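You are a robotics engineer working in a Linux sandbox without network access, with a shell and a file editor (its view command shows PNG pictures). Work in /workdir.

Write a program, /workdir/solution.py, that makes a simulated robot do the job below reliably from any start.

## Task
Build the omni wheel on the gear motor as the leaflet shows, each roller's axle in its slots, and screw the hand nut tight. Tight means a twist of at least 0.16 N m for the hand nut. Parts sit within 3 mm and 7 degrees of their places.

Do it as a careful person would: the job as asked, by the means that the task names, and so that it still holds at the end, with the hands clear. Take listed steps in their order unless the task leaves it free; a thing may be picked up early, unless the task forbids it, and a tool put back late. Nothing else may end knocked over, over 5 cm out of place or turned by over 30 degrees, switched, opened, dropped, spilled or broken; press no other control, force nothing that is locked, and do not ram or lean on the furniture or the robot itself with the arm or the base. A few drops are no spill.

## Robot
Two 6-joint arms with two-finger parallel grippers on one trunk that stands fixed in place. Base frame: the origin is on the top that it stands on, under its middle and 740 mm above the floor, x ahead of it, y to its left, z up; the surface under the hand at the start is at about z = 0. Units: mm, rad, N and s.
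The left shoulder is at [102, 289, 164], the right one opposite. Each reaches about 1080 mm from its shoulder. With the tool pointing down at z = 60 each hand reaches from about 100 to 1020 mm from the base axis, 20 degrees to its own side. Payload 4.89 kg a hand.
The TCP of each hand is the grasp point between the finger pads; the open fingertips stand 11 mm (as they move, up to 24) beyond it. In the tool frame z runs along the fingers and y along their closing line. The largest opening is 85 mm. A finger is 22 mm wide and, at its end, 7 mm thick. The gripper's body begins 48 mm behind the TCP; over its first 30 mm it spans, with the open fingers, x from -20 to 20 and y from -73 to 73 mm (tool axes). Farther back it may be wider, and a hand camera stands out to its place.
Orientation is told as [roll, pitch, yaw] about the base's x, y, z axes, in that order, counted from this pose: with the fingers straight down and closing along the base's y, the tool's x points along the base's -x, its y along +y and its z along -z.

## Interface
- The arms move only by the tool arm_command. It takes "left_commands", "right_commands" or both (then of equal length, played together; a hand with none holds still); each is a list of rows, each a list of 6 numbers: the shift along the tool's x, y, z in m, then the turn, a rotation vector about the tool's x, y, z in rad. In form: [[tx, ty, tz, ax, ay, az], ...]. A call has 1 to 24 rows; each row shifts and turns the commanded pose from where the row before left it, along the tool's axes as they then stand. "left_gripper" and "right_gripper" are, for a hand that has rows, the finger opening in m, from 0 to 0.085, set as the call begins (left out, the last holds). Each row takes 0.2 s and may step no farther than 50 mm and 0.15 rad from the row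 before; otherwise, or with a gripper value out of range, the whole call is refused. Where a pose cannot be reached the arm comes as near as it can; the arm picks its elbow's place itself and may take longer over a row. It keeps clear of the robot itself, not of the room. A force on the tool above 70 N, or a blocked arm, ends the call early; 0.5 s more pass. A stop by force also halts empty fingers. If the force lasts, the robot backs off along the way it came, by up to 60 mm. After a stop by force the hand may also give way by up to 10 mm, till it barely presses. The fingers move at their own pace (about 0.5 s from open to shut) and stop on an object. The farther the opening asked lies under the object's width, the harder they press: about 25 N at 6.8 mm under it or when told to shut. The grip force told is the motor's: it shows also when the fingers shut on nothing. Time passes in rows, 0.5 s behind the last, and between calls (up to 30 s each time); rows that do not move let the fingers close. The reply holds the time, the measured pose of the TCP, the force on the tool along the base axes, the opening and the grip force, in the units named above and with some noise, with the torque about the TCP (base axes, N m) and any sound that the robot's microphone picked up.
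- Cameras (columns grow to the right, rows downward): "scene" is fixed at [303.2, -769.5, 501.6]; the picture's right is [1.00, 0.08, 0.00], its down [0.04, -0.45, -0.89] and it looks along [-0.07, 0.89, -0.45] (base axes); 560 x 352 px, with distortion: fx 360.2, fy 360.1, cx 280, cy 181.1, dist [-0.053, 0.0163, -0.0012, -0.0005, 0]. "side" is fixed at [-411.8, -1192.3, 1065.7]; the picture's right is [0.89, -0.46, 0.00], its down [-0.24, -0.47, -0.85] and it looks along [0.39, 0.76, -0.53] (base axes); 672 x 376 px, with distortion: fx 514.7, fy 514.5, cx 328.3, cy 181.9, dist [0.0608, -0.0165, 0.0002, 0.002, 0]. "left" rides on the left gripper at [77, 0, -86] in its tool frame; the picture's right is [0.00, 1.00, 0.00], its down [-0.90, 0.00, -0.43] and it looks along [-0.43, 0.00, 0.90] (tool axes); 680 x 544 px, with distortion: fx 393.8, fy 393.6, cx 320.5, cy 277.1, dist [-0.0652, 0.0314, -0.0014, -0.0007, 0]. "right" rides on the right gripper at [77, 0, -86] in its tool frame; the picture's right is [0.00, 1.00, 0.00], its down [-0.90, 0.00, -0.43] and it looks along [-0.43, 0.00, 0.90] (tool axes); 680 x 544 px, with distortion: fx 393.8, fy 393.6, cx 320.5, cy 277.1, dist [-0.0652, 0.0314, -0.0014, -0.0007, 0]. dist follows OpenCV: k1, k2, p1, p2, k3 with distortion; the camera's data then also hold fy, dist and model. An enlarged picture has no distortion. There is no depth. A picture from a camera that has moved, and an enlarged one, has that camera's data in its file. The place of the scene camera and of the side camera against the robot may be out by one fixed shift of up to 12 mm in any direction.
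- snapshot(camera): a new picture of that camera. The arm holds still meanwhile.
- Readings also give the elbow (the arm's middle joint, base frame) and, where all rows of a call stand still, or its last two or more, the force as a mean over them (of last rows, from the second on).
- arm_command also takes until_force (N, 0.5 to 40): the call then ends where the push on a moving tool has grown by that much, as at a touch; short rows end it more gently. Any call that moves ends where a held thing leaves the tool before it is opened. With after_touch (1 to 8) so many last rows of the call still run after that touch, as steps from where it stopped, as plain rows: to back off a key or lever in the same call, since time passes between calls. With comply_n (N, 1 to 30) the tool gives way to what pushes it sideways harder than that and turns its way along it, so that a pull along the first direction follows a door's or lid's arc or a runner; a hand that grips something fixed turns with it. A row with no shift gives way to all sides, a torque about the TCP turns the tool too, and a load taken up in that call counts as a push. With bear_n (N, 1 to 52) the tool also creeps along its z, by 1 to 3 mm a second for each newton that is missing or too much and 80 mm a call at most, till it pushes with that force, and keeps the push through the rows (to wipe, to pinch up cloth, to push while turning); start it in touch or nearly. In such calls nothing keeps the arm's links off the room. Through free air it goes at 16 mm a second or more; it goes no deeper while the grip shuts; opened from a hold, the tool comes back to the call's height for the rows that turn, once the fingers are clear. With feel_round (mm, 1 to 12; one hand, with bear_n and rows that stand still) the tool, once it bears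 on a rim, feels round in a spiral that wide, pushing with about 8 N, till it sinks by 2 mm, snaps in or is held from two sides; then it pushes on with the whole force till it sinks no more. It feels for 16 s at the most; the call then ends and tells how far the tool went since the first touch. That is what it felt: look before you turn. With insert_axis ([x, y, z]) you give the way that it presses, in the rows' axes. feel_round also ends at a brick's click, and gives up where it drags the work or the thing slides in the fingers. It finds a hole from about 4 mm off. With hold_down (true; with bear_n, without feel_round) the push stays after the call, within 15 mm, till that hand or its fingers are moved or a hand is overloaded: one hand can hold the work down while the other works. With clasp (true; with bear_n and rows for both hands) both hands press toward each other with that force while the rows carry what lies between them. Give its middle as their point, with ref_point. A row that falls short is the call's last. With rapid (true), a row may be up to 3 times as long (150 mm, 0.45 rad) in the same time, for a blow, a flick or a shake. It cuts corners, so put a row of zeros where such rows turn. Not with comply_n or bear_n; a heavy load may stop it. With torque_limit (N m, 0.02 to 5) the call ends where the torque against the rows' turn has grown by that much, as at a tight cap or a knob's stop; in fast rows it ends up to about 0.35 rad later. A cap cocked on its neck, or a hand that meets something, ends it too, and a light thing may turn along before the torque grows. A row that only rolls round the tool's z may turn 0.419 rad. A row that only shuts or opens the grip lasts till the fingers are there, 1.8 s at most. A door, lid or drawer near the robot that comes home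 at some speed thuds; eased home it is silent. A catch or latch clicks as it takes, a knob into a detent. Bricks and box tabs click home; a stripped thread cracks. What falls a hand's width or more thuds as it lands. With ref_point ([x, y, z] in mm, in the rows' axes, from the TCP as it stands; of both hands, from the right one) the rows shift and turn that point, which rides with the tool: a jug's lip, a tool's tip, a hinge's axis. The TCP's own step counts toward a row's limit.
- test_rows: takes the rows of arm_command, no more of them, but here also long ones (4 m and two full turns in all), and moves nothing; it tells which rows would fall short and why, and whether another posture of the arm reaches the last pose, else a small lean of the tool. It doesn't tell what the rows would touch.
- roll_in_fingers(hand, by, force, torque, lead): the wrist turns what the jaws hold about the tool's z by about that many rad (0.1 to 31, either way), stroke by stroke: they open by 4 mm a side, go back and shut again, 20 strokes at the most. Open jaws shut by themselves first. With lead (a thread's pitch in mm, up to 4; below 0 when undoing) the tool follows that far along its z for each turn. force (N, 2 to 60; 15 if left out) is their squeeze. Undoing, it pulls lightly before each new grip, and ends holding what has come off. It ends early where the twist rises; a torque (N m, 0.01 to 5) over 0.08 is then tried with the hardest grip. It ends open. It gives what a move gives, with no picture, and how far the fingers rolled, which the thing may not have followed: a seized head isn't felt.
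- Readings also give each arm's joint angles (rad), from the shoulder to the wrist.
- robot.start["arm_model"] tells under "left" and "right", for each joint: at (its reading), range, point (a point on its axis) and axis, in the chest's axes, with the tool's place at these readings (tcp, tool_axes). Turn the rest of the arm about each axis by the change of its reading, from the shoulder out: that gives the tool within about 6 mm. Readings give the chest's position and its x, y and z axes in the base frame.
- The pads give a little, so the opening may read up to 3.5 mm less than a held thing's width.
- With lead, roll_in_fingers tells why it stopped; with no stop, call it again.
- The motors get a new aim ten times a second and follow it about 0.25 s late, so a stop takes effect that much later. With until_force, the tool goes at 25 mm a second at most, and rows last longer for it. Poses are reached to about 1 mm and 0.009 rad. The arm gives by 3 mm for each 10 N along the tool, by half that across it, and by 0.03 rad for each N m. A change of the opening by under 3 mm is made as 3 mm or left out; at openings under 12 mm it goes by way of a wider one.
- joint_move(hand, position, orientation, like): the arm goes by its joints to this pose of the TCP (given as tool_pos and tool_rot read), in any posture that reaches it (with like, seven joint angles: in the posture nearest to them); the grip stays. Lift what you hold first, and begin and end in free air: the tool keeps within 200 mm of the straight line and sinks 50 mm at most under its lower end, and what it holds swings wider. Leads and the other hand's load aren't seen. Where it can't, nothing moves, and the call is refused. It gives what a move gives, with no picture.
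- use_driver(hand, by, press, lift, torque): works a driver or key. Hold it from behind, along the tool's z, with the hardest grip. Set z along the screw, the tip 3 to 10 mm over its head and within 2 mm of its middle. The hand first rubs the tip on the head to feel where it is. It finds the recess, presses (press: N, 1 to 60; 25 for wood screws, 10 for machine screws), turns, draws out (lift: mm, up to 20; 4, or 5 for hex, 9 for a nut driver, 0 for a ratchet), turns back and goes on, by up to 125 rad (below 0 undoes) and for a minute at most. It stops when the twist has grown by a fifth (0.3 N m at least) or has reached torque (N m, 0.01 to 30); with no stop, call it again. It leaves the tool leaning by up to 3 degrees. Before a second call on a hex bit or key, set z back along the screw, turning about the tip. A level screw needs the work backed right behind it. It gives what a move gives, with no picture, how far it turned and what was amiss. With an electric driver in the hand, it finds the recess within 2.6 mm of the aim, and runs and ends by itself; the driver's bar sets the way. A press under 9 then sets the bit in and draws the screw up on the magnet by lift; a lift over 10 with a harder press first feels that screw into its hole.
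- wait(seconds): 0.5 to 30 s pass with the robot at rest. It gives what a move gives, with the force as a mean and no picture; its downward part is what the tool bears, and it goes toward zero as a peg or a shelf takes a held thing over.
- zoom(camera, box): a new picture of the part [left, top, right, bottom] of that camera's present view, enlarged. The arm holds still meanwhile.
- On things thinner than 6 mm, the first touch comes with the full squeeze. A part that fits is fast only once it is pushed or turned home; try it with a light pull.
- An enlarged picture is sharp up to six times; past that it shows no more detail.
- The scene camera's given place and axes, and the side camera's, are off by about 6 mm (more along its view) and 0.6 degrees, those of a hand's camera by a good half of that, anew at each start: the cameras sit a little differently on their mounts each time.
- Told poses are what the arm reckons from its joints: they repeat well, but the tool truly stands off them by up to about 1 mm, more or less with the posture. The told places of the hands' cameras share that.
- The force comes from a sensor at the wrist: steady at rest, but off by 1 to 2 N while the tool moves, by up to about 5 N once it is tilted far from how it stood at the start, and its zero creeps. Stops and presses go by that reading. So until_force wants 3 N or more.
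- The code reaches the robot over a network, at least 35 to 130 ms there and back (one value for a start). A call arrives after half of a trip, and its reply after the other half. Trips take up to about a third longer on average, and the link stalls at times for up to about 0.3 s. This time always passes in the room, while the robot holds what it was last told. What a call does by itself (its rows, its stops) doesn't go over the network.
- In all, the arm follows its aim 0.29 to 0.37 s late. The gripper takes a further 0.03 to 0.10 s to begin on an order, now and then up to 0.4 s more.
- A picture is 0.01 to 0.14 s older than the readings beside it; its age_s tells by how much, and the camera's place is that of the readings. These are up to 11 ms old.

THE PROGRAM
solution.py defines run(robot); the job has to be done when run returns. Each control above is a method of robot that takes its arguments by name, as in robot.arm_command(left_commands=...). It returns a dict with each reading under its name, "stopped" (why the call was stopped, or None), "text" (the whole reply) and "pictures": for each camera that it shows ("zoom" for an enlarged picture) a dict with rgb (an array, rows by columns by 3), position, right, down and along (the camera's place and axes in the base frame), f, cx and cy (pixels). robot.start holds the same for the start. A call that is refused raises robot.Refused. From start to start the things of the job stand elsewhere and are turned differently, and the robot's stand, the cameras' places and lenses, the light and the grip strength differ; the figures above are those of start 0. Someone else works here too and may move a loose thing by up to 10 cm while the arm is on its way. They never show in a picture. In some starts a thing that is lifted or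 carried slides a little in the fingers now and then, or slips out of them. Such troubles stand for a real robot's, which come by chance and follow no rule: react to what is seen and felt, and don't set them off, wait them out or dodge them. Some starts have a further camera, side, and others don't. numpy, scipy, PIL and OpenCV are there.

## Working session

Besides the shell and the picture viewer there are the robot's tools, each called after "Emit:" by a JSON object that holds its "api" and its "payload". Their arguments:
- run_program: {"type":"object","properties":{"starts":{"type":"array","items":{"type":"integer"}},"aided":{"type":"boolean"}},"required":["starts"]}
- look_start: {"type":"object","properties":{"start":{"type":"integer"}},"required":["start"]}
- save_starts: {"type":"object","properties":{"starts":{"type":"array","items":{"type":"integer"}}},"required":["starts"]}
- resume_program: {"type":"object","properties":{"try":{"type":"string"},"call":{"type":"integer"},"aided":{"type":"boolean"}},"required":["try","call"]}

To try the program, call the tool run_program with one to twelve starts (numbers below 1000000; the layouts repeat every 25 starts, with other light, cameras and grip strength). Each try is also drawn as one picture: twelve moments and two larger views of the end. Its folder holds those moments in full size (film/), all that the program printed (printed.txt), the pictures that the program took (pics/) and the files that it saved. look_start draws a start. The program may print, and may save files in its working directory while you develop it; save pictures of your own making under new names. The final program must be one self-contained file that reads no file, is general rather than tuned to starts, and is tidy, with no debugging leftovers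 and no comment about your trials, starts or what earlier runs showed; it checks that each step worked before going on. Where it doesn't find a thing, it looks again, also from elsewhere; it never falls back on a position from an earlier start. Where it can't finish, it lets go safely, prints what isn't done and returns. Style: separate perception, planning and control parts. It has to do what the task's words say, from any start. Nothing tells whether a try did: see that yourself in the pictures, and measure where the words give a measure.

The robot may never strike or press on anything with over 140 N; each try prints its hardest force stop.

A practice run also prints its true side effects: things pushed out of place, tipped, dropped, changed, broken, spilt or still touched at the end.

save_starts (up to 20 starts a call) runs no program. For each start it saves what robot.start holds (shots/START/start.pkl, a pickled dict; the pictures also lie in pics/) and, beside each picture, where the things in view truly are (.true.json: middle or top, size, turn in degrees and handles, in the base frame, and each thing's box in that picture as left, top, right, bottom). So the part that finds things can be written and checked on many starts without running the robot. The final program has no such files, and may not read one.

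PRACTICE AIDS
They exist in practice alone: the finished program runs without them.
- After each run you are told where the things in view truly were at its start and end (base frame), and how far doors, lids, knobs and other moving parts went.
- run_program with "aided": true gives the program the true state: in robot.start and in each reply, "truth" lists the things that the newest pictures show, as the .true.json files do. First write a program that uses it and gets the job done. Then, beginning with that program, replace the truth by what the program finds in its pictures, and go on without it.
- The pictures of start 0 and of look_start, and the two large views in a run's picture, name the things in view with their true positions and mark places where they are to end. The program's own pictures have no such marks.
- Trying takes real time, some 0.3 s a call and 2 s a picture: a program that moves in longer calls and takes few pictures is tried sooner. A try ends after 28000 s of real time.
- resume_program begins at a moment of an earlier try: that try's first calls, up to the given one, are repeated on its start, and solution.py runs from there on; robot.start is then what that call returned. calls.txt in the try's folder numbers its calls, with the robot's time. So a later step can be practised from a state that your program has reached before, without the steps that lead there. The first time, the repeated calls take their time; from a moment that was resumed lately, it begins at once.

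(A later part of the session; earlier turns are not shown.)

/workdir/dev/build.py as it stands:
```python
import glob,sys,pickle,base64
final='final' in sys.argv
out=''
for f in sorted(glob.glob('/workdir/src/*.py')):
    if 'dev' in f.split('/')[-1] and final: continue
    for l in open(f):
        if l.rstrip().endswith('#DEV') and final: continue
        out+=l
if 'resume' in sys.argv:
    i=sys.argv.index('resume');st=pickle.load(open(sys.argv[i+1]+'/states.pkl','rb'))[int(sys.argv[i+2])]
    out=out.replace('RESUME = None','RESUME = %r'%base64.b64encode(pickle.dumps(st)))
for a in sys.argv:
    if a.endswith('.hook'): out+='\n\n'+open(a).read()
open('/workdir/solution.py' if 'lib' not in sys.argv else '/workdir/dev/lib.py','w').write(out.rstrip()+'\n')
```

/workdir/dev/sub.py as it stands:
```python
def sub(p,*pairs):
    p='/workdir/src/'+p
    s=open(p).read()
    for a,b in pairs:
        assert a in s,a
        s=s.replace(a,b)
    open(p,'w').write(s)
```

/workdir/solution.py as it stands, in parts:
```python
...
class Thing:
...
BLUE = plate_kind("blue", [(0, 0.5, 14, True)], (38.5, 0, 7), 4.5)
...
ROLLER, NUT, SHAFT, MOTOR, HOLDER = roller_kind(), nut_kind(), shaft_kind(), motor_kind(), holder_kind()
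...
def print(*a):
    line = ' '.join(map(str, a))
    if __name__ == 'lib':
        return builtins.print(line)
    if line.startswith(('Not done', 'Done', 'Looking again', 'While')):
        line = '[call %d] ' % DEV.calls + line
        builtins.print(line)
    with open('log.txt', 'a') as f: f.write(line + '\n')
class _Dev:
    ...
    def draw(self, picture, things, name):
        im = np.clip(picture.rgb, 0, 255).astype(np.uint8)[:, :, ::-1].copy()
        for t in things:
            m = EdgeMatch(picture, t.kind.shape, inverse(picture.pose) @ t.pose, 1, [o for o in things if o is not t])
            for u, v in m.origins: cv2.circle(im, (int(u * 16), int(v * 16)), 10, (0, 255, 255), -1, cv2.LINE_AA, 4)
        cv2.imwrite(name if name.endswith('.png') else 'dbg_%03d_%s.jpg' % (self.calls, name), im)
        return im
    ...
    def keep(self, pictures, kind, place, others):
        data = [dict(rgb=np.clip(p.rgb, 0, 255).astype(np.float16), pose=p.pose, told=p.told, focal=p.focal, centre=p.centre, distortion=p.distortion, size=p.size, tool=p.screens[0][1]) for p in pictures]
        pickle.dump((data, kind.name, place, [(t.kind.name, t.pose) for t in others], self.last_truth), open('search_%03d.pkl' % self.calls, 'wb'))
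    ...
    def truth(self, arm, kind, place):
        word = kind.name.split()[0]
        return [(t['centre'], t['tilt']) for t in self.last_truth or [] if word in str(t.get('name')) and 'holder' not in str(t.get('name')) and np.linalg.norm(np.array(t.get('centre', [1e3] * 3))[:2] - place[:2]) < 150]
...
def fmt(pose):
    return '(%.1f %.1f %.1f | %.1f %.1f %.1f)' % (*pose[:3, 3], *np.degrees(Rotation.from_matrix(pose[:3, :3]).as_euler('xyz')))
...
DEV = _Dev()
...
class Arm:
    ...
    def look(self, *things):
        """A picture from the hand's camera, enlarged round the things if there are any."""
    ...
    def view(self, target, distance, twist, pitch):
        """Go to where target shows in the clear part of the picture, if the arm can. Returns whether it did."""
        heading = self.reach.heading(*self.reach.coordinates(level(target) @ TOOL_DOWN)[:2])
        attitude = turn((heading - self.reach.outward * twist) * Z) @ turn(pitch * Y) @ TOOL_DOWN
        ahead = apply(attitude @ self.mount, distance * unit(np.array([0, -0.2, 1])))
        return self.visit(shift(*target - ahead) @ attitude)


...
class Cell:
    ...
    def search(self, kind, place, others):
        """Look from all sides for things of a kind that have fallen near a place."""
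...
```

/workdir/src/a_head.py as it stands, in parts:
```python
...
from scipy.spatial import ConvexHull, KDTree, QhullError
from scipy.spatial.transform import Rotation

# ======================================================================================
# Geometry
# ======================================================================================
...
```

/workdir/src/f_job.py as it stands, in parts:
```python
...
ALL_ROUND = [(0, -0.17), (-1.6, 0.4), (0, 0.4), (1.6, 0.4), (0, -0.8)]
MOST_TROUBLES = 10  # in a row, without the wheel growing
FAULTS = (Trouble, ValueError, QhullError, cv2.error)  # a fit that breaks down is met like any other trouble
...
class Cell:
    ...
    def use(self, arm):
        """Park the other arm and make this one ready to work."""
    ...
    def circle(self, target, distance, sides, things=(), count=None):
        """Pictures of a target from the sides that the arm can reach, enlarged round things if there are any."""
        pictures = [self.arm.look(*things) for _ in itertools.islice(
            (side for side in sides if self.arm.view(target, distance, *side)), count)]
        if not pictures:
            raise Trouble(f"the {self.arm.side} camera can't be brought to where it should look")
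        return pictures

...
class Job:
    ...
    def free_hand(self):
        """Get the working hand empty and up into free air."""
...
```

```bash
cd /workdir && cp -r src old/src_v3 && cat > dev/lint.py <<'EOF'
import ast,re,collections
s=open('/workdir/solution.py').read();L=s.split('\n')
print(len(L),'lines')
for i,l in enumerate(L,1):
    if len(l)>120: print('long',i,len(l))
    if l.rstrip()!=l: print('trail',i)
    if re.search(r'DEV|builtins|traceback|open\(',l): print('dev',i,l)
    if re.match(r'(def|class|@)',l) and not L[i-2].startswith('@') and not (L[i-2]=='' and L[i-3]=='' and L[i-4]!=''): print('blank',i,l)
    if l.startswith('# ====') and L[i-2]=='' and not (L[i-3]=='' and L[i-4]!='') : print('blank hdr',i)
t=ast.parse(s)
uses=collections.Counter()
for n in ast.walk(t):
    if isinstance(n,ast.Name) and isinstance(n.ctx,ast.Load): uses[n.id]+=1
    if isinstance(n,ast.Attribute) and isinstance(n.ctx,ast.Load): uses[n.attr]+=1
for n in ast.walk(t):
    names=[]
    if isinstance(n,(ast.FunctionDef,ast.ClassDef)): names=[n.name]
    if isinstance(n,ast.Name) and isinstance(n.ctx,ast.Store): names=[n.id]
    if isinstance(n,ast.Attribute) and isinstance(n.ctx,ast.Store): names=[n.attr]
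    if isinstance(n,ast.alias): names=[(n.asname or n.name)]
    for x in names:
        if not uses[x] and x not in('_','run','__init__'): print('unused',x,getattr(n,'lineno',''))
    if isinstance(n,ast.FunctionDef):
        inner={m.id for m in ast.walk(n) if isinstance(m,ast.Name) and isinstance(m.ctx,ast.Load)}
        for m in ast.walk(n):
            if isinstance(m,ast.Name) and isinstance(m.ctx,ast.Store) and m.id not in inner and m.id!='_': print('unused local',n.name,m.id)
        for a in n.args.args:
            if a.arg not in inner and a.arg!='self': print('unused arg',n.name,a.arg)
EOF
python3 dev/build.py final && python3 dev/lint.py; sed -n '/^def settle/,/^def held/p' solution.py | head -5 >/dev/null; sed -n '/    def circle/,/    def find_motor/p;/    def inspect/,/    def refit/p;/    def free_hand/,/    def advance/p;/    def build/,$p' solution.py
```

```text
1738 lines
blank hdr 16
    def circle(self, target, distance, sides, things=(), count=None):
        """Pictures of a target from the sides that the arm can reach, enlarged round things if there are any."""
        pictures = [self.arm.look(*things) for _ in itertools.islice(
            (side for side in sides if self.arm.view(target, distance, *side)), count)]
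        if not pictures:
            raise Trouble(f"the {self.arm.side} camera can't be brought to where it should look")
        return pictures

    def close_ups(self, things):
        return self.circle(np.array([*things[0].place[:2], 55 + things[0].place[2] / 2]), 235, ABOVE, things)

    def scan(self, views):
        """A picture of the bench from each of the views that the right arm can reach."""
        arm = self.use(self.right)
        for place, yaw, pitch in views:
            if arm.visit(level(place, yaw) @ turn(pitch * Y) @ TOOL_DOWN):
                yield arm.look()

    def find_motor(self):
    def inspect(self):
        """Look at the wheel from above and bring its record up to date."""
        plate = self.top_plate
        top = self.shaft.pose @ shift(z=plate.place[2] + plate.kind.top if plate else FLANGE_TOP)
        picture, = self.circle(place_of(top), 235, ABOVE, [plate or Thing(BLUE, top)], 1)
        kind, seat = next_step(self.shaft, self.built)
        new_plate = seated(picture, kind, seat, self.wheel) if kind in PLATES else None
        if new_plate:
            self.built.append(new_plate)
        elif plate and plate.kind is not GREEN:
            self.built = self.built[:self.built.index(plate) + 1]
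            self.refit(picture, plate, [Thing(ROLLER, slot) for slot in roller_seats(plate)])
            self.built += without([seated(picture, ROLLER, slot, self.wheel) for slot in roller_seats(plate)], None)

    def search(self, kind, place, others):
        """Look from all sides for things of a kind that have fallen near a place."""
        if not self.unbuilt[kind]:
            return []
        middle = np.array([*place[:2], 55])
        pictures = self.circle(middle, 250 + kind.radius, ALL_ROUND)
        things = fallen(pictures, kind, middle, others)
        return things

    def refit(self, picture, plate, more=()):
    def free_hand(self):
        """Get the working hand empty and up into free air."""
        arm = self.cell.arm
        if arm is None:
            return
        if arm.load and not arm.grips(arm.load.kind):
            arm.load = None
        if self.reaching_in:
            self.reaching_in = False
            arm.back_out()
        climb = TRAVEL_HEIGHT + 40 - arm.aim[2, 3]
        if climb > 2 and not arm.leave([way * climb / way[2]] for way in upward(arm.aim, self.cell.feet)):
            raise Trouble(f"the {arm.side} hand finds no way up")
        if arm.load:
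            self.put_down()

    def take_stock(self):
        """Find out anew where everything is, above all the thing that left the fingers last."""
        cell = self.cell
        self.free_hand()
        if not cell.motor:
            cell.find_motor()
        last, strays = self.carrier.carried, []
        if last:
            cell.inspect()
            if last.kind is not ROLLER:
                strays += cell.search(last.kind, last.place, cell.wheel)
            if cell.built:
                strays += cell.search(ROLLER, cell.shaft.place, cell.wheel + strays)
        cell.survey(strays)
        if last and cell.unbuilt[last.kind] and all(thing.kind is not last.kind for thing in cell.loose):
            raise Trouble(f"the {last.kind.name} that left the fingers doesn't show")

    def clear_wheel(self):
        """Take away a thing that lies on the wheel or leans on it."""
        cell = self.cell
        for thing in cell.loose:
            if in_the_way(thing, cell.shaft) and not on_stud(thing, cell.shaft):
                self.lift(self.take(thing.kind))
                raise Trouble(f"the {thing.kind.name} lay against the wheel")

    def advance(self):
    def build(self):
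        sizes = []  # of the wheel, at each trouble
        while len(sizes) < MOST_TROUBLES or max(sizes) > max(sizes[:1 - MOST_TROUBLES]):
            try:
                self.take_stock()
                self.clear_wheel()
                while not self.tight:
                    self.advance()
                return
            except FAULTS as trouble:
                print(f"Looking again: {trouble}.")
                sizes.append(len(self.cell.built))
        raise GiveUp("too much went wrong")

    def withdraw(self):
        """Let go of anything held and take the hand away from the wheel."""
        arm = self.cell.arm
        for last_try in (False, False, True) if arm else ():
            try:
                if last_try and arm.load:
                    arm.feel(shift(z=-arm.aim[2, 3]) @ arm.aim, 3.5, 4)
                    arm.let_go()
                self.free_hand()
                return arm.travel(arm.reach.parking(False))
            except FAULTS as trouble:
                print(f"While withdrawing: {trouble}.")

    def left_to_do(self):
        return ", ".join(f"{kind.name} ({count})" for kind, count in self.cell.unbuilt.items()
                         if count and kind is not HOLDER)


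def run(robot):
    job = Job(robot)
    try:
        job.build()
        print("Done: the wheel is built and its hand nut is tight.")
    except GiveUp as reason:
        print(f"Not done, as {reason}. Still to be fitted: {job.left_to_do()}.")
    job.withdraw()
```

```bash
cd /workdir && cat > /tmp/edit5.py <<'EOF'
import sys; sys.path.insert(0,'/workdir/dev')
from sub import sub
sub('a_head.py',('import Rotation\n\n# ===','import Rotation\n\n\n# ==='))
sub('f_job.py',
('''    def circle(self, target, distance, sides, things=(), count=None):
        """Pictures of a target from the sides that the arm can reach, enlarged round things if there are any."""
        pictures = [self.arm.look(*things) for _ in itertools.islice(
            (side for side in sides if self.arm.view(target, distance, *side)), count)]
''','''    def circle(self, target, distance, sides, things=(), most=np.inf):
        """Pictures of a target from the sides that the arm can reach, enlarged round things if there are any."""
        pictures = []
        for twist, pitch in sides:
            if len(pictures) < most and self.arm.view(target, distance, twist, pitch):
                pictures.append(self.arm.look(*things))
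'''),
('[plate or Thing(BLUE, top)], 1)','[plate or Thing(BLUE, top)], most=1)'),
('''        pictures = self.circle(middle, 250 + kind.radius, ALL_ROUND)
        DEV.keep(pictures, kind, middle, others)  #DEV
        things = fallen(pictures, kind, middle, others)
        DEV.draw(pictures[0], things, "search")  #DEV
        print("searched for", kind.name, place, [fmt(t.pose) for t in things], DEV.truth(self.arm, kind, place))  #DEV
        return things
''','''        return fallen(self.circle(middle, 250 + kind.radius, ALL_ROUND), kind, middle, others)
'''),
('''        self.free_hand()
        if not cell.motor:
''','''        self.free_hand()
        cell.use(cell.right)
        if not cell.motor:
'''),
('''        sizes = []  # of the wheel, at each trouble
''','''        """Go through the leaflet; after a trouble look again and go on, as long as the wheel still grows."""
        sizes = []
'''),
('MOST_TROUBLES = 10  # in a row, without the wheel growing','MOST_TROUBLES = 10  # in a row'))
open('/workdir/src/g_dev.py','w').write('''

_fallen = fallen
def fallen(pictures, kind, middle, others):
    if __name__ == 'lib': return _fallen(pictures, kind, middle, others)
    DEV.keep(pictures, kind, middle, others)
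    things = _fallen(pictures, kind, middle, others)
    DEV.draw(pictures[0], things, "search")
    print("searched for", kind.name, middle.round(), [fmt(t.pose) for t in things], DEV.truth(None, kind, middle) if kind is not ROLLER else '')
    return things
''')
EOF
python3 /tmp/edit5.py; python3 dev/build.py final && python3 dev/lint.py; cp solution.py old/final_a.py
```

```text
1741 lines
```

Emit:
{"api": "run_program", "payload": {"starts": [100,101,102,103,104,105,106,107,108,109,110,111]}}

```text
start 100: the program ran to its end; ended at 704 s after 373 calls; force stops 0; side effects: none; picture: runs/025_start100/film.png
truly, at the start (base frame, mm): blue spoke plate middle [321.0, 495.0, 7.0], turned 2.0 degrees; roller middle [191.0, 274.0, 20.0], turned -106.0 degrees; roller middle [176.0, 225.0, 20.0], turned -106.0 degrees; roller middle [161.0, 175.0, 20.0], turned -106.0 degrees; roller middle [147.0, 125.0, 20.0], turned -106.0 degrees; roller middle [132.0, 75.0, 20.0], turned -106.0 degrees; white spoke plate middle [380.0, 187.0, 15.0], turned 10.0 degrees; roller middle [238.0, -16.0, 20.0], turned -90.0 degrees; roller middle [238.0, -68.0, 20.0], turned -90.0 degrees; roller middle [238.0, -120.0, 20.0], turned -90.0 degrees; roller middle [239.0, -172.0, 20.0], turned -90.0 degrees; roller middle [239.0, -225.0, 20.0], turned -90.0 degrees; green spoke plate middle [446.0, -239.0, 5.0], turned -175.0 degrees; hand nut middle [122.0, -44.0, 10.0], turned 175.0 degrees; leaflet middle [626.0, 97.0, 133.0], turned -93.0 degrees; roller holder middle [238.0, -121.0, 11.0], turned -90.0 degrees
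truly, at the end (base frame, mm): blue spoke plate middle [267.0, 81.0, 53.0], turned -19.0 degrees; roller middle [327.0, 96.0, 85.0], turned -163.0 degrees; roller middle [270.0, 139.0, 85.0], turned -91.0 degrees; roller middle [235.0, 128.0, 56.0], turned 125.0 degrees; roller middle [213.0, 61.0, 56.0], turned -163.0 degrees; roller middle [327.0, 61.0, 56.0], turned 162.0 degrees; white spoke plate middle [270.0, 80.0, 75.0], turned -19.0 degrees; roller middle [307.0, 128.0, 56.0], turned 53.0 degrees; roller middle [269.0, 20.0, 56.0], turned -91.0 degrees; roller middle [235.0, 31.0, 85.0], turned 53.0 degrees; roller middle [213.0, 98.0, 85.0], turned -18.0 degrees; roller middle [304.0, 30.0, 85.0], turned -55.0 degrees; green spoke plate middle [269.0, 83.0, 94.0], turned 126.0 degrees; hand nut middle [270.0, 80.0, 109.0], turned -72.0 degrees
Done: the wheel is built and its hand nut is tight.

start 101: the program ran to its end; ended at 711 s after 356 calls; force stops 0; side effects: none; picture: runs/025_start101/film.png
truly, at the start (base frame, mm): blue spoke plate middle [271.0, 426.0, 7.0], turned -94.0 degrees; roller middle [152.0, 299.0, 20.0], turned -114.0 degrees; roller middle [131.0, 251.0, 20.0], turned -114.0 degrees; roller middle [110.0, 203.0, 20.0], turned -114.0 degrees; roller middle [89.0, 156.0, 20.0], turned -114.0 degrees; roller middle [69.0, 108.0, 20.0], turned -114.0 degrees; white spoke plate middle [372.0, 193.0, 15.0], turned -58.0 degrees; roller middle [209.0, -62.0, 20.0], turned -105.0 degrees; roller middle [196.0, -112.0, 20.0], turned -105.0 degrees; roller middle [183.0, -162.0, 20.0], turned -105.0 degrees; roller middle [170.0, -212.0, 20.0], turned -105.0 degrees; roller middle [156.0, -264.0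, 20.0], turned -105.0 degrees; green spoke plate middle [402.0, -56.0, 5.0], turned -113.0 degrees; hand nut middle [416.0, -227.0, 10.0], turned 78.0 degrees; leaflet middle [645.0, 75.0, 133.0], turned -88.0 degrees
truly, at the end (base frame, mm): blue spoke plate middle [267.0, 81.0, 53.0], turned -18.0 degrees; roller middle [235.0, 32.0, 85.0], turned -127.0 degrees; roller middle [271.0, 139.0, 85.0], turned 89.0 degrees; roller middle [327.0, 61.0, 56.0], turned 162.0 degrees; roller middle [213.0, 61.0, 56.0], turned 18.0 degrees; roller middle [270.0, 20.0, 56.0], turned -90.0 degrees; white spoke plate middle [270.0, 80.0, 75.0], turned -91.0 degrees; roller middle [305.0, 128.0, 56.0], turned -126.0 degrees; roller middle [235.0, 128.0, 56.0], turned -54.0 degrees; roller middle [327.0, 99.0, 85.0], turned -163.0 degrees; roller middle [213.0, 99.0, 85.0], turned -18.0 degrees; roller middle [304.0, 30.0, 85.0], turned -55.0 degrees; green spoke plate middle [270.0, 77.0, 94.0], turned -91.0 degrees; hand nut middle [270.0, 80.0, 109.0], turned -141.0 degrees
Done: the wheel is built and its hand nut is tight.

start 102: the program ran to its end; ended at 827 s after 430 calls; force stops 0; side effects: none; picture: runs/025_start102/film.png
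truly, at the start (base frame, mm): blue spoke plate middle [443.0, 484.0, 7.0], turned -127.0 degrees; roller middle [249.0, 385.0, 20.0], turned -95.0 degrees; roller middle [245.0, 333.0, 20.0], turned -95.0 degrees; roller middle [240.0, 281.0, 20.0], turned -95.0 degrees; roller middle [236.0, 229.0, 20.0], turned -95.0 degrees; roller middle [232.0, 178.0, 20.0], turned -95.0 degrees; white spoke plate middle [392.0, 230.0, 15.0], turned 171.0 degrees; roller middle [144.0, 28.0, 20.0], turned -85.0 degrees; roller middle [149.0, -24.0, 20.0], turned -85.0 degrees; roller middle [154.0, -76.0, 20.0], turned -85.0 degrees; roller middle [159.0, -127.0, 20.0], turned -85.0 degrees; roller middle [164.0, -181.0, 20.0], turned -85.0 degrees; green spoke plate middle [320.0, -209.0, 5.0], turned 159.0 degrees; hand nut middle [175.0, -270.0, 10.0], turned -167.0 degrees; leaflet middle [627.0, 95.0, 133.0], turned -87.0 degrees
truly, at the end (base frame, mm): blue spoke plate middle [272.0, 77.0, 53.0], turned 126.0 degrees; roller middle [306.0, 31.0, 85.0], turned -53.0 degrees; roller middle [327.0, 99.0, 85.0], turned 19.0 degrees; roller middle [269.0, 140.0, 85.0], turned -89.0 degrees; roller middle [214.0, 61.0, 56.0], turned -162.0 degrees; roller middle [270.0, 21.0, 56.0], turned -90.0 degrees; white spoke plate middle [270.0, 80.0, 75.0], turned -161.0 degrees; roller middle [306.0, 128.0, 56.0], turned 54.0 degrees; roller middle [327.0, 61.0, 56.0], turned -18.0 degrees; roller middle [235.0, 129.0, 56.0], turned 126.0 degrees; roller middle [235.0, 31.0, 85.0], turned -125.0 degrees; roller middle [213.0, 97.0, 85.0], turned -18.0 degrees; green spoke plate middle [269.0, 82.0, 94.0], turned 127.0 degrees; hand nut middle [270.0, 80.0, 109.0], turned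 3.0 degrees
Looking again: the hand nut has to be taken anew to go to its place.
Done: the wheel is built and its hand nut is tight.

start 103: the program ran to its end; ended at 730 s after 378 calls; force stops 0; side effects: none; picture: runs/025_start103/film.png
truly, at the start (base frame, mm): blue spoke plate middle [442.0, 476.0, 7.0], turned 76.0 degrees; roller middle [131.0, 291.0, 20.0], turned -94.0 degrees; roller middle [127.0, 239.0, 20.0], turned -94.0 degrees; roller middle [123.0, 187.0, 20.0], turned -94.0 degrees; roller middle [120.0, 135.0, 20.0], turned -94.0 degrees; roller middle [116.0, 83.0, 20.0], turned -94.0 degrees; white spoke plate middle [406.0, 188.0, 15.0], turned 25.0 degrees; roller middle [270.0, -27.0, 20.0], turned -94.0 degrees; roller middle [267.0, -79.0, 20.0], turned -94.0 degrees; roller middle [263.0, -131.0, 20.0], turned -94.0 degrees; roller middle [260.0, -183.0, 20.0], turned -94.0 degrees; roller middle [256.0, -236.0, 20.0], turned -94.0 degrees; green spoke plate middle [420.0, -189.0, 5.0], turned 1.0 degrees; hand nut middle [21.0, -147.0, 10.0], turned 46.0 degrees; leaflet middle [632.0, 35.0, 133.0], turned -93.0 degrees; roller holder middle [263.0, -132.0, 11.0], turned -94.0 degrees
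truly, at the end (base frame, mm): blue spoke plate middle [268.0, 77.0, 53.0], turned 54.0 degrees; roller middle [328.0, 99.0, 85.0], turned -162.0 degrees; roller middle [235.0, 31.0, 85.0], turned 54.0 degrees; roller middle [271.0, 20.0, 56.0], turned 90.0 degrees; roller middle [235.0, 129.0, 56.0], turned -54.0 degrees; roller middle [213.0, 62.0, 56.0], turned -162.0 degrees; white spoke plate middle [270.0, 80.0, 75.0], turned 54.0 degrees; roller middle [305.0, 128.0, 56.0], turned -126.0 degrees; roller middle [327.0, 62.0, 56.0], turned 162.0 degrees; roller middle [270.0, 140.0, 85.0], turned -90.0 degrees; roller middle [213.0, 98.0, 85.0], turned -18.0 degrees; roller middle [305.0, 32.0, 85.0], turned -54.0 degrees; green spoke plate middle [273.0, 79.0, 94.0], turned -18.0 degrees; hand nut middle [270.0, 80.0, 109.0], turned 144.0 degrees
Done: the wheel is built and its hand nut is tight.

start 104: the program ran to its end; ended at 803 s after 429 calls; force stops 0; side effects: none; picture: runs/025_start104/film.png
truly, at the start (base frame, mm): blue spoke plate middle [411.0, 465.0, 7.0], turned -153.0 degrees; roller middle [213.0, 309.0, 20.0], turned -112.0 degrees; roller middle [193.0, 261.0, 20.0], turned -112.0 degrees; roller middle [173.0, 213.0, 20.0], turned -112.0 degrees; roller middle [154.0, 165.0, 20.0], turned -112.0 degrees; roller middle [134.0, 117.0, 20.0], turned -112.0 degrees; white spoke plate middle [407.0, 188.0, 15.0], turned 75.0 degrees; roller middle [202.0, -20.0, 20.0], turned -97.0 degrees; roller middle [195.0, -72.0, 20.0], turned -97.0 degrees; roller middle [188.0, -123.0, 20.0], turned -97.0 degrees; roller middle [181.0, -175.0, 20.0], turned -97.0 degrees; roller middle [174.0, -228.0, 20.0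], turned -97.0 degrees; green spoke plate middle [398.0, -55.0, 5.0], turned -31.0 degrees; hand nut middle [148.0, -337.0, 10.0], turned -175.0 degrees; leaflet middle [626.0, 42.0, 133.0], turned -88.0 degrees
truly, at the end (base frame, mm): blue spoke plate middle [272.0, 77.0, 53.0], turned 126.0 degrees; roller middle [328.0, 98.0, 85.0], turned -162.0 degrees; roller middle [270.0, 140.0, 85.0], turned -90.0 degrees; roller middle [305.0, 128.0, 56.0], turned 54.0 degrees; roller middle [234.0, 128.0, 56.0], turned -54.0 degrees; roller middle [270.0, 20.0, 56.0], turned -90.0 degrees; white spoke plate middle [270.0, 80.0, 75.0], turned 54.0 degrees; roller middle [327.0, 61.0, 56.0], turned 162.0 degrees; roller middle [214.0, 61.0, 56.0], turned -162.0 degrees; roller middle [235.0, 31.0, 85.0], turned -126.0 degrees; roller middle [213.0, 98.0, 85.0], turned -18.0 degrees; roller middle [305.0, 31.0, 85.0], turned -54.0 degrees; green spoke plate middle [273.0, 79.0, 94.0], turned -18.0 degrees; hand nut middle [270.0, 80.0, 109.0], turned 4.0 degrees
Looking again: the hand nut has to be taken anew to go to its place.
Done: the wheel is built and its hand nut is tight.

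start 105: the program ran to its end; ended at 804 s after 435 calls; force stops 0; side effects: none; picture: runs/025_start105/film.png
truly, at the start (base frame, mm): blue spoke plate middle [346.0, 459.0, 7.0], turned -86.0 degrees; roller middle [83.0, 309.0, 20.0], turned -72.0 degrees; roller middle [99.0, 259.0, 20.0], turned -72.0 degrees; roller middle [116.0, 210.0, 20.0], turned -72.0 degrees; roller middle [132.0, 161.0, 20.0], turned -72.0 degrees; roller middle [149.0, 111.0, 20.0], turned -72.0 degrees; white spoke plate middle [399.0, 147.0, 15.0], turned 63.0 degrees; roller middle [177.0, -9.0, 20.0], turned -82.0 degrees; roller middle [184.0, -61.0, 20.0], turned -82.0 degrees; roller middle [191.0, -112.0, 20.0], turned -82.0 degrees; roller middle [198.0, -164.0, 20.0], turned -82.0 degrees; roller middle [205.0, -217.0, 20.0], turned -82.0 degrees; green spoke plate middle [419.0, -142.0, 5.0], turned -101.0 degrees; hand nut middle [275.0, -305.0, 10.0], turned -5.0 degrees; leaflet middle [630.0, 65.0, 133.0], turned -90.0 degrees
truly, at the end (base frame, mm): blue spoke plate middle [273.0, 81.0, 53.0], turned -162.0 degrees; roller middle [213.0, 97.0, 85.0], turned -18.0 degrees; roller middle [235.0, 32.0, 85.0], turned -126.0 degrees; roller middle [213.0, 61.0, 56.0], turned 18.0 degrees; roller middle [270.0, 20.0, 56.0], turned -90.0 degrees; roller middle [327.0, 61.0, 56.0], turned -18.0 degrees; white spoke plate middle [270.0, 80.0, 75.0], turned 54.0 degrees; roller middle [234.0, 128.0, 56.0], turned -54.0 degrees; roller middle [304.0, 129.0, 56.0], turned -126.0 degrees; roller middle [270.0, 139.0, 85.0], turned -90.0 degrees; roller middle [328.0, 98.0, 85.0], turned 18.0 degrees; roller middle [305.0, 31.0, 85.0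], turned -54.0 degrees; green spoke plate middle [270.0, 77.0, 94.0], turned -90.0 degrees; hand nut middle [270.0, 80.0, 109.0], turned -139.0 degrees
Looking again: the hand nut has to be taken anew to go to its place.
Done: the wheel is built and its hand nut is tight.

start 106: the program ran to its end; ended at 838 s after 440 calls; force stops 0; side effects: none; picture: runs/025_start106/film.png
truly, at the start (base frame, mm): blue spoke plate middle [328.0, 478.0, 7.0], turned -109.0 degrees; roller middle [121.0, 308.0, 20.0], turned -81.0 degrees; roller middle [129.0, 257.0, 20.0], turned -81.0 degrees; roller middle [137.0, 205.0, 20.0], turned -81.0 degrees; roller middle [145.0, 154.0, 20.0], turned -81.0 degrees; roller middle [153.0, 102.0, 20.0], turned -81.0 degrees; white spoke plate middle [397.0, 218.0, 15.0], turned -104.0 degrees; roller middle [169.0, 6.0, 20.0], turned -94.0 degrees; roller middle [165.0, -46.0, 20.0], turned -94.0 degrees; roller middle [161.0, -98.0, 20.0], turned -94.0 degrees; roller middle [157.0, -150.0, 20.0], turned -94.0 degrees; roller middle [153.0, -203.0, 20.0], turned -94.0 degrees; green spoke plate middle [384.0, -28.0, 5.0], turned 146.0 degrees; hand nut middle [259.0, -283.0, 10.0], turned -76.0 degrees; leaflet middle [633.0, 107.0, 133.0], turned -92.0 degrees
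truly, at the end (base frame, mm): blue spoke plate middle [273.0, 81.0, 53.0], turned -162.0 degrees; roller middle [328.0, 98.0, 85.0], turned 18.0 degrees; roller middle [235.0, 32.0, 85.0], turned -126.0 degrees; roller middle [214.0, 61.0, 56.0], turned 18.0 degrees; roller middle [270.0, 20.0, 56.0], turned -90.0 degrees; roller middle [327.0, 61.0, 56.0], turned -18.0 degrees; white spoke plate middle [270.0, 80.0, 75.0], turned -90.0 degrees; roller middle [235.0, 128.0, 56.0], turned -54.0 degrees; roller middle [305.0, 129.0, 56.0], turned -126.0 degrees; roller middle [270.0, 140.0, 85.0], turned -90.0 degrees; roller middle [214.0, 98.0, 85.0], turned -18.0 degrees; roller middle [305.0, 32.0, 85.0], turned -54.0 degrees; green spoke plate middle [267.0, 79.0, 94.0], turned -162.0 degrees; hand nut middle [270.0, 80.0, 109.0], turned 76.0 degrees
Looking again: the hand nut has to be taken anew to go to its place.
Done: the wheel is built and its hand nut is tight.

start 107: the program ran to its end; ended at 720 s after 374 calls; force stops 0; side effects: none; picture: runs/025_start107/film.png
truly, at the start (base frame, mm): blue spoke plate middle [473.0, 430.0, 7.0], turned -2.0 degrees; roller middle [176.0, 339.0, 20.0], turned -104.0 degrees; roller middle [164.0, 288.0, 20.0], turned -104.0 degrees; roller middle [152.0, 238.0, 20.0], turned -104.0 degrees; roller middle [139.0, 187.0, 20.0], turned -104.0 degrees; roller middle [127.0, 137.0, 20.0], turned -104.0 degrees; white spoke plate middle [352.0, 241.0, 15.0], turned -94.0 degrees; roller middle [105.0, -21.0, 20.0], turned -59.0 degrees; roller middle [132.0, -65.0, 20.0], turned -59.0 degrees; roller middle [159.0, -109.0, 20.0], turned -59.0 degrees; roller middle [186.0,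 -154.0, 20.0], turned -59.0 degrees; roller middle [214.0, -200.0, 20.0], turned -59.0 degrees; green spoke plate middle [388.0, -73.0, 5.0], turned -93.0 degrees; hand nut middle [314.0, -336.0, 10.0], turned -170.0 degrees; leaflet middle [641.0, -56.0, 133.0], turned -92.0 degrees
truly, at the end (base frame, mm): blue spoke plate middle [267.0, 81.0, 53.0], turned -18.0 degrees; roller middle [213.0, 98.0, 85.0], turned 162.0 degrees; roller middle [236.0, 31.0, 85.0], turned -126.0 degrees; roller middle [305.0, 128.0, 56.0], turned -126.0 degrees; roller middle [235.0, 128.0, 56.0], turned -54.0 degrees; roller middle [327.0, 62.0, 56.0], turned 163.0 degrees; white spoke plate middle [270.0, 80.0, 75.0], turned -90.0 degrees; roller middle [271.0, 20.0, 56.0], turned -90.0 degrees; roller middle [213.0, 62.0, 56.0], turned 18.0 degrees; roller middle [271.0, 140.0, 85.0], turned 90.0 degrees; roller middle [327.0, 98.0, 85.0], turned 18.0 degrees; roller middle [305.0, 31.0, 85.0], turned -54.0 degrees; green spoke plate middle [270.0, 77.0, 94.0], turned -90.0 degrees; hand nut middle [270.0, 80.0, 109.0], turned 4.0 degrees
Done: the wheel is built and its hand nut is tight.

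start 108: the program ran to its end; ended at 757 s after 385 calls; force stops 0; side effects: none; picture: runs/025_start108/film.png
truly, at the start (base frame, mm): blue spoke plate middle [306.0, 489.0, 7.0], turned -124.0 degrees; roller middle [144.0, 322.0, 20.0], turned -106.0 degrees; roller middle [130.0, 272.0, 20.0], turned -106.0 degrees; roller middle [115.0, 222.0, 20.0], turned -106.0 degrees; roller middle [101.0, 172.0, 20.0], turned -106.0 degrees; roller middle [87.0, 122.0, 20.0], turned -106.0 degrees; white spoke plate middle [334.0, 267.0, 15.0], turned -93.0 degrees; roller middle [143.0, -64.0, 20.0], turned -66.0 degrees; roller middle [164.0, -111.0, 20.0], turned -66.0 degrees; roller middle [186.0, -159.0, 20.0], turned -66.0 degrees; roller middle [207.0, -206.0, 20.0], turned -66.0 degrees; roller middle [229.0, -255.0, 20.0], turned -66.0 degrees; green spoke plate middle [396.0, 38.0, 5.0], turned -9.0 degrees; hand nut middle [314.0, -348.0, 10.0], turned -72.0 degrees; leaflet middle [607.0, 99.0, 133.0], turned -86.0 degrees; roller holder middle [186.0, -159.0, 11.0], turned -66.0 degrees
truly, at the end (base frame, mm): blue spoke plate middle [273.0, 81.0, 53.0], turned -162.0 degrees; roller middle [327.0, 98.0, 85.0], turned -162.0 degrees; roller middle [270.0, 140.0, 85.0], turned -90.0 degrees; roller middle [235.0, 128.0, 56.0], turned 126.0 degrees; roller middle [213.0, 62.0, 56.0], turned -162.0 degrees; roller middle [304.0, 129.0, 56.0], turned 54.0 degrees; white spoke plate middle [270.0, 80.0, 75.0], turned -90.0 degrees; roller middle [328.0, 63.0, 56.0], turned 162.0 degrees; roller middle [270.0, 21.0, 56.0], turned -90.0 degrees; roller middle [234.0, 32.0, 85.0], turned -126.0 degrees; roller middle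 [213.0, 98.0, 85.0], turned -18.0 degrees; roller middle [305.0, 32.0, 85.0], turned -54.0 degrees; green spoke plate middle [273.0, 79.0, 94.0], turned -18.0 degrees; hand nut middle [270.0, 80.0, 109.0], turned 144.0 degrees
Done: the wheel is built and its hand nut is tight.

start 109: the program ran to its end; ended at 695 s after 358 calls; force stops 0; side effects: none; picture: runs/025_start109/film.png
truly, at the start (base frame, mm): blue spoke plate middle [335.0, 359.0, 7.0], turned -172.0 degrees; roller middle [189.0, 362.0, 20.0], turned -101.0 degrees; roller middle [179.0, 311.0, 20.0], turned -101.0 degrees; roller middle [169.0, 260.0, 20.0], turned -101.0 degrees; roller middle [159.0, 209.0, 20.0], turned -101.0 degrees; roller middle [149.0, 158.0, 20.0], turned -101.0 degrees; white spoke plate middle [418.0, 135.0, 15.0], turned -92.0 degrees; roller middle [98.0, 79.0, 20.0], turned -89.0 degrees; roller middle [99.0, 27.0, 20.0], turned -89.0 degrees; roller middle [100.0, -25.0, 20.0], turned -89.0 degrees; roller middle [101.0, -77.0, 20.0], turned -89.0 degrees; roller middle [101.0, -131.0, 20.0], turned -89.0 degrees; green spoke plate middle [436.0, -160.0, 5.0], turned -116.0 degrees; hand nut middle [343.0, -327.0, 10.0], turned -64.0 degrees; leaflet middle [624.0, 177.0, 133.0], turned -84.0 degrees
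truly, at the end (base frame, mm): blue spoke plate middle [273.0, 81.0, 53.0], turned -162.0 degrees; roller middle [306.0, 32.0, 85.0], turned 127.0 degrees; roller middle [327.0, 99.0, 85.0], turned -162.0 degrees; roller middle [270.0, 140.0, 85.0], turned -90.0 degrees; roller middle [327.0, 62.0, 56.0], turned -18.0 degrees; roller middle [305.0, 129.0, 56.0], turned -126.0 degrees; white spoke plate middle [270.0, 80.0, 75.0], turned -90.0 degrees; roller middle [213.0, 61.0, 56.0], turned 18.0 degrees; roller middle [235.0, 128.0, 56.0], turned -54.0 degrees; roller middle [271.0, 20.0, 56.0], turned 90.0 degrees; roller middle [235.0, 31.0, 85.0], turned 54.0 degrees; roller middle [213.0, 98.0, 85.0], turned -18.0 degrees; green spoke plate middle [270.0, 77.0, 94.0], turned -90.0 degrees; hand nut middle [270.0, 80.0, 109.0], turned 144.0 degrees
Done: the wheel is built and its hand nut is tight.

start 110: the program ran to its end; ended at 733 s after 398 calls; force stops 0; side effects: none; picture: runs/025_start110/film.png
truly, at the start (base frame, mm): blue spoke plate middle [377.0, 533.0, 7.0], turned -64.0 degrees; roller middle [209.0, 479.0, 20.0], turned -97.0 degrees; roller middle [202.0, 427.0, 20.0], turned -97.0 degrees; roller middle [196.0, 376.0, 20.0], turned -97.0 degrees; roller middle [189.0, 324.0, 20.0], turned -97.0 degrees; roller middle [182.0, 272.0, 20.0], turned -97.0 degrees; white spoke plate middle [384.0, 180.0, 15.0], turned 176.0 degrees; roller middle [172.0, 4.0, 20.0], turned -97.0 degrees; roller middle [165.0, -47.0, 20.0], turned -97.0 degrees; roller middle [158.0, -99.0, 20.0], turned -97.0 degrees; roller middle [151.0, -151.0, 20.0], turned -97.0 degrees; roller middle [144.0, -204.0, 20.0], turned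 -97.0 degrees; green spoke plate middle [410.0, -41.0, 5.0], turned 110.0 degrees; hand nut middle [264.0, -158.0, 10.0], turned 66.0 degrees; leaflet middle [636.0, 86.0, 133.0], turned -87.0 degrees
truly, at the end (base frame, mm): blue spoke plate middle [273.0, 131.0, 53.0], turned -162.0 degrees; roller middle [305.0, 81.0, 85.0], turned 126.0 degrees; roller middle [328.0, 149.0, 85.0], turned 18.0 degrees; roller middle [271.0, 190.0, 85.0], turned -90.0 degrees; roller middle [306.0, 178.0, 56.0], turned 54.0 degrees; roller middle [235.0, 178.0, 56.0], turned -54.0 degrees; white spoke plate middle [270.0, 130.0, 75.0], turned -162.0 degrees; roller middle [327.0, 111.0, 56.0], turned 162.0 degrees; roller middle [271.0, 70.0, 56.0], turned -90.0 degrees; roller middle [213.0, 112.0, 56.0], turned 18.0 degrees; roller middle [236.0, 81.0, 85.0], turned -126.0 degrees; roller middle [213.0, 148.0, 85.0], turned -18.0 degrees; green spoke plate middle [269.0, 132.0, 94.0], turned 126.0 degrees; hand nut middle [270.0, 130.0, 109.0], turned -142.0 degrees
Done: the wheel is built and its hand nut is tight.

start 111: the program ran to its end; ended at 736 s after 381 calls; force stops 0; side effects: none; picture: runs/025_start111/film.png
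truly, at the start (base frame, mm): blue spoke plate middle [475.0, 483.0, 7.0], turned 73.0 degrees; roller middle [211.0, 312.0, 20.0], turned -114.0 degrees; roller middle [190.0, 265.0, 20.0], turned -114.0 degrees; roller middle [168.0, 217.0, 20.0], turned -114.0 degrees; roller middle [147.0, 170.0, 20.0], turned -114.0 degrees; roller middle [125.0, 123.0, 20.0], turned -114.0 degrees; white spoke plate middle [389.0, 215.0, 15.0], turned -31.0 degrees; roller middle [135.0, -18.0, 20.0], turned -62.0 degrees; roller middle [160.0, -64.0, 20.0], turned -62.0 degrees; roller middle [185.0, -109.0, 20.0], turned -62.0 degrees; roller middle [210.0, -155.0, 20.0], turned -62.0 degrees; roller middle [235.0, -202.0, 20.0], turned -62.0 degrees; green spoke plate middle [398.0, -39.0, 5.0], turned 85.0 degrees; hand nut middle [300.0, -372.0, 10.0], turned -146.0 degrees; leaflet middle [628.0, 67.0, 133.0], turned -84.0 degrees
truly, at the end (base frame, mm): blue spoke plate middle [268.0, 77.0, 53.0], turned 54.0 degrees; roller middle [328.0, 98.0, 85.0], turned -162.0 degrees; roller middle [270.0, 140.0, 85.0], turned 90.0 degrees; roller middle [327.0, 62.0, 56.0], turned -18.0 degrees; roller middle [306.0, 127.0, 56.0], turned -126.0 degrees; roller middle [213.0, 61.0, 56.0], turned -162.0 degrees; white spoke plate middle [270.0, 80.0, 75.0], turned -18.0 degrees; roller middle [235.0, 128.0, 56.0], turned -54.0 degrees; roller middle [269.0, 20.0, 56.0], turned -90.0 degrees; roller middle [236.0, 31.0, 85.0], turned 54.0 degrees; roller middle [213.0, 98.0, 85.0], turned -18.0 degrees; roller middle [304.0, 31.0, 85.0], turned -54.0 degrees; green spoke plate middle [267.0, 79.0, 94.0], turned -162.0 degrees; hand nut middle [270.0, 80.0, 109.0], turned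 76.0 degrees
Done: the wheel is built and its hand nut is tight.
```

View /workdir/runs/025_start105/film.png

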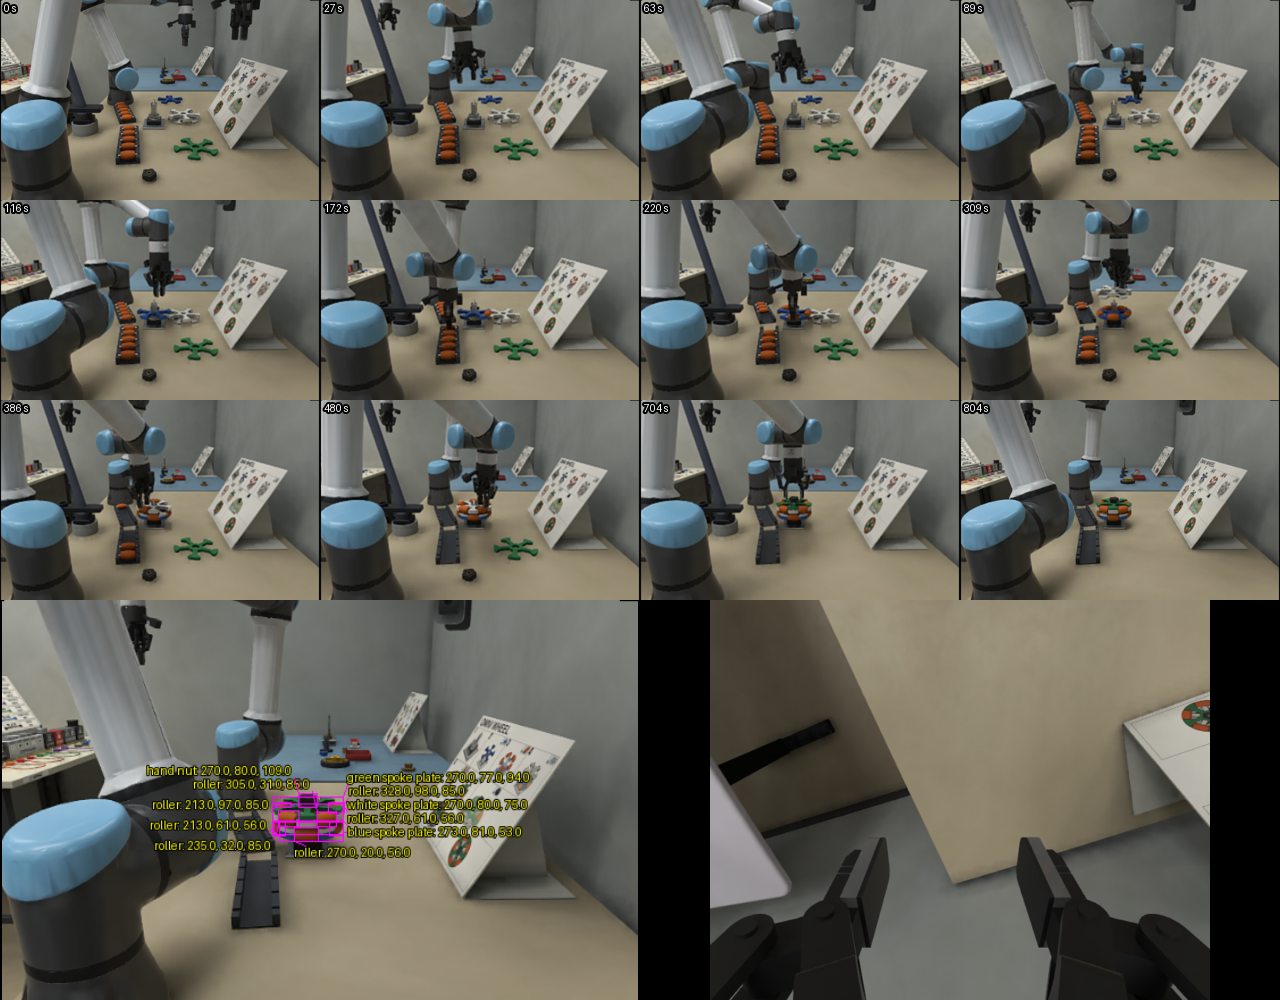

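```bash
cd /workdir; for d in runs/018_* runs/021_* runs/016_* runs/024_*; do echo -n "$(basename $d): "; grep -h "grasp hand nut" $d/log.txt | head -1 | cut -c16-80 | tr '\n' ' '; grep -c "taken anew" $d/log.txt; done | awk '$NF>0 || /3\.0 2\.0/'; ls runs/025_start105; head -c 600 runs/025_start105/calls.txt
```

```text
018_start11: right (303.8 -373.8 29.8 | 0.0 11.5 -19.1) 0.5 2.0 490.2 1
018_start16: right (147.5 -285.1 28.7 | 0.0 22.9 39.2) 3.0 2.0 454.6 1
018_start2: right (178.7 -267.6 29.8 | 0.0 11.5 67.4) 0.5 2.0 488.7 1
018_start6: right (262.4 -284.7 29.8 | 0.0 11.5 13.6) 0.5 2.0 551.2 1
021_start22: right (243.5 -328.3 29.8 | 0.0 11.5 18.8) 0.5 2.0 515.6 1
016_start4: right (155.2 -327.6 26.0 | -0.0 45.8 59.4) 3.0 2.0 585.9 1
016_start5: right (276.2 -304.7 30.3 | 0.9 6.6 49.3) 0.5 2.0 412.9 1
024_start7: right (313.2 -339.7 30.1 | 0.0 0.0 -8.7) 0.5 2.0 645.1 1
calls.txt
film
film.png
pics
printed.txt
solution.py
1 1.8 s arm_command
2 7.3 s arm_command
3 8.9 s arm_command
4 8.9 s test_rows
5 11.1 s arm_command
6 11.1 s snapshot
7 11.6 s test_rows
8 14.4 s arm_command
9 14.4 s zoom
10 14.5 s test_rows
11 17.8 s arm_command
12 17.9 s zoom
13 18.0 s test_rows
14 21.3 s arm_command
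15 21.4 s zoom
16 21.4 s test_rows
17 25.4 s arm_command
18 25.5 s zoom
19 27.2 s test_rows
20 32.8 s arm_command
21 33.7 s arm_command
22 33.8 s snapshot
23 35.9 s test_rows
24 37.6 s arm_command
25 37.6 s snapshot
26 39.3 s test_rows
27 42.5 s arm_command
28 42.5 s snapshot
29 44.8 s test_rows
30 46.5 s arm_command
31 46.5 s s
```

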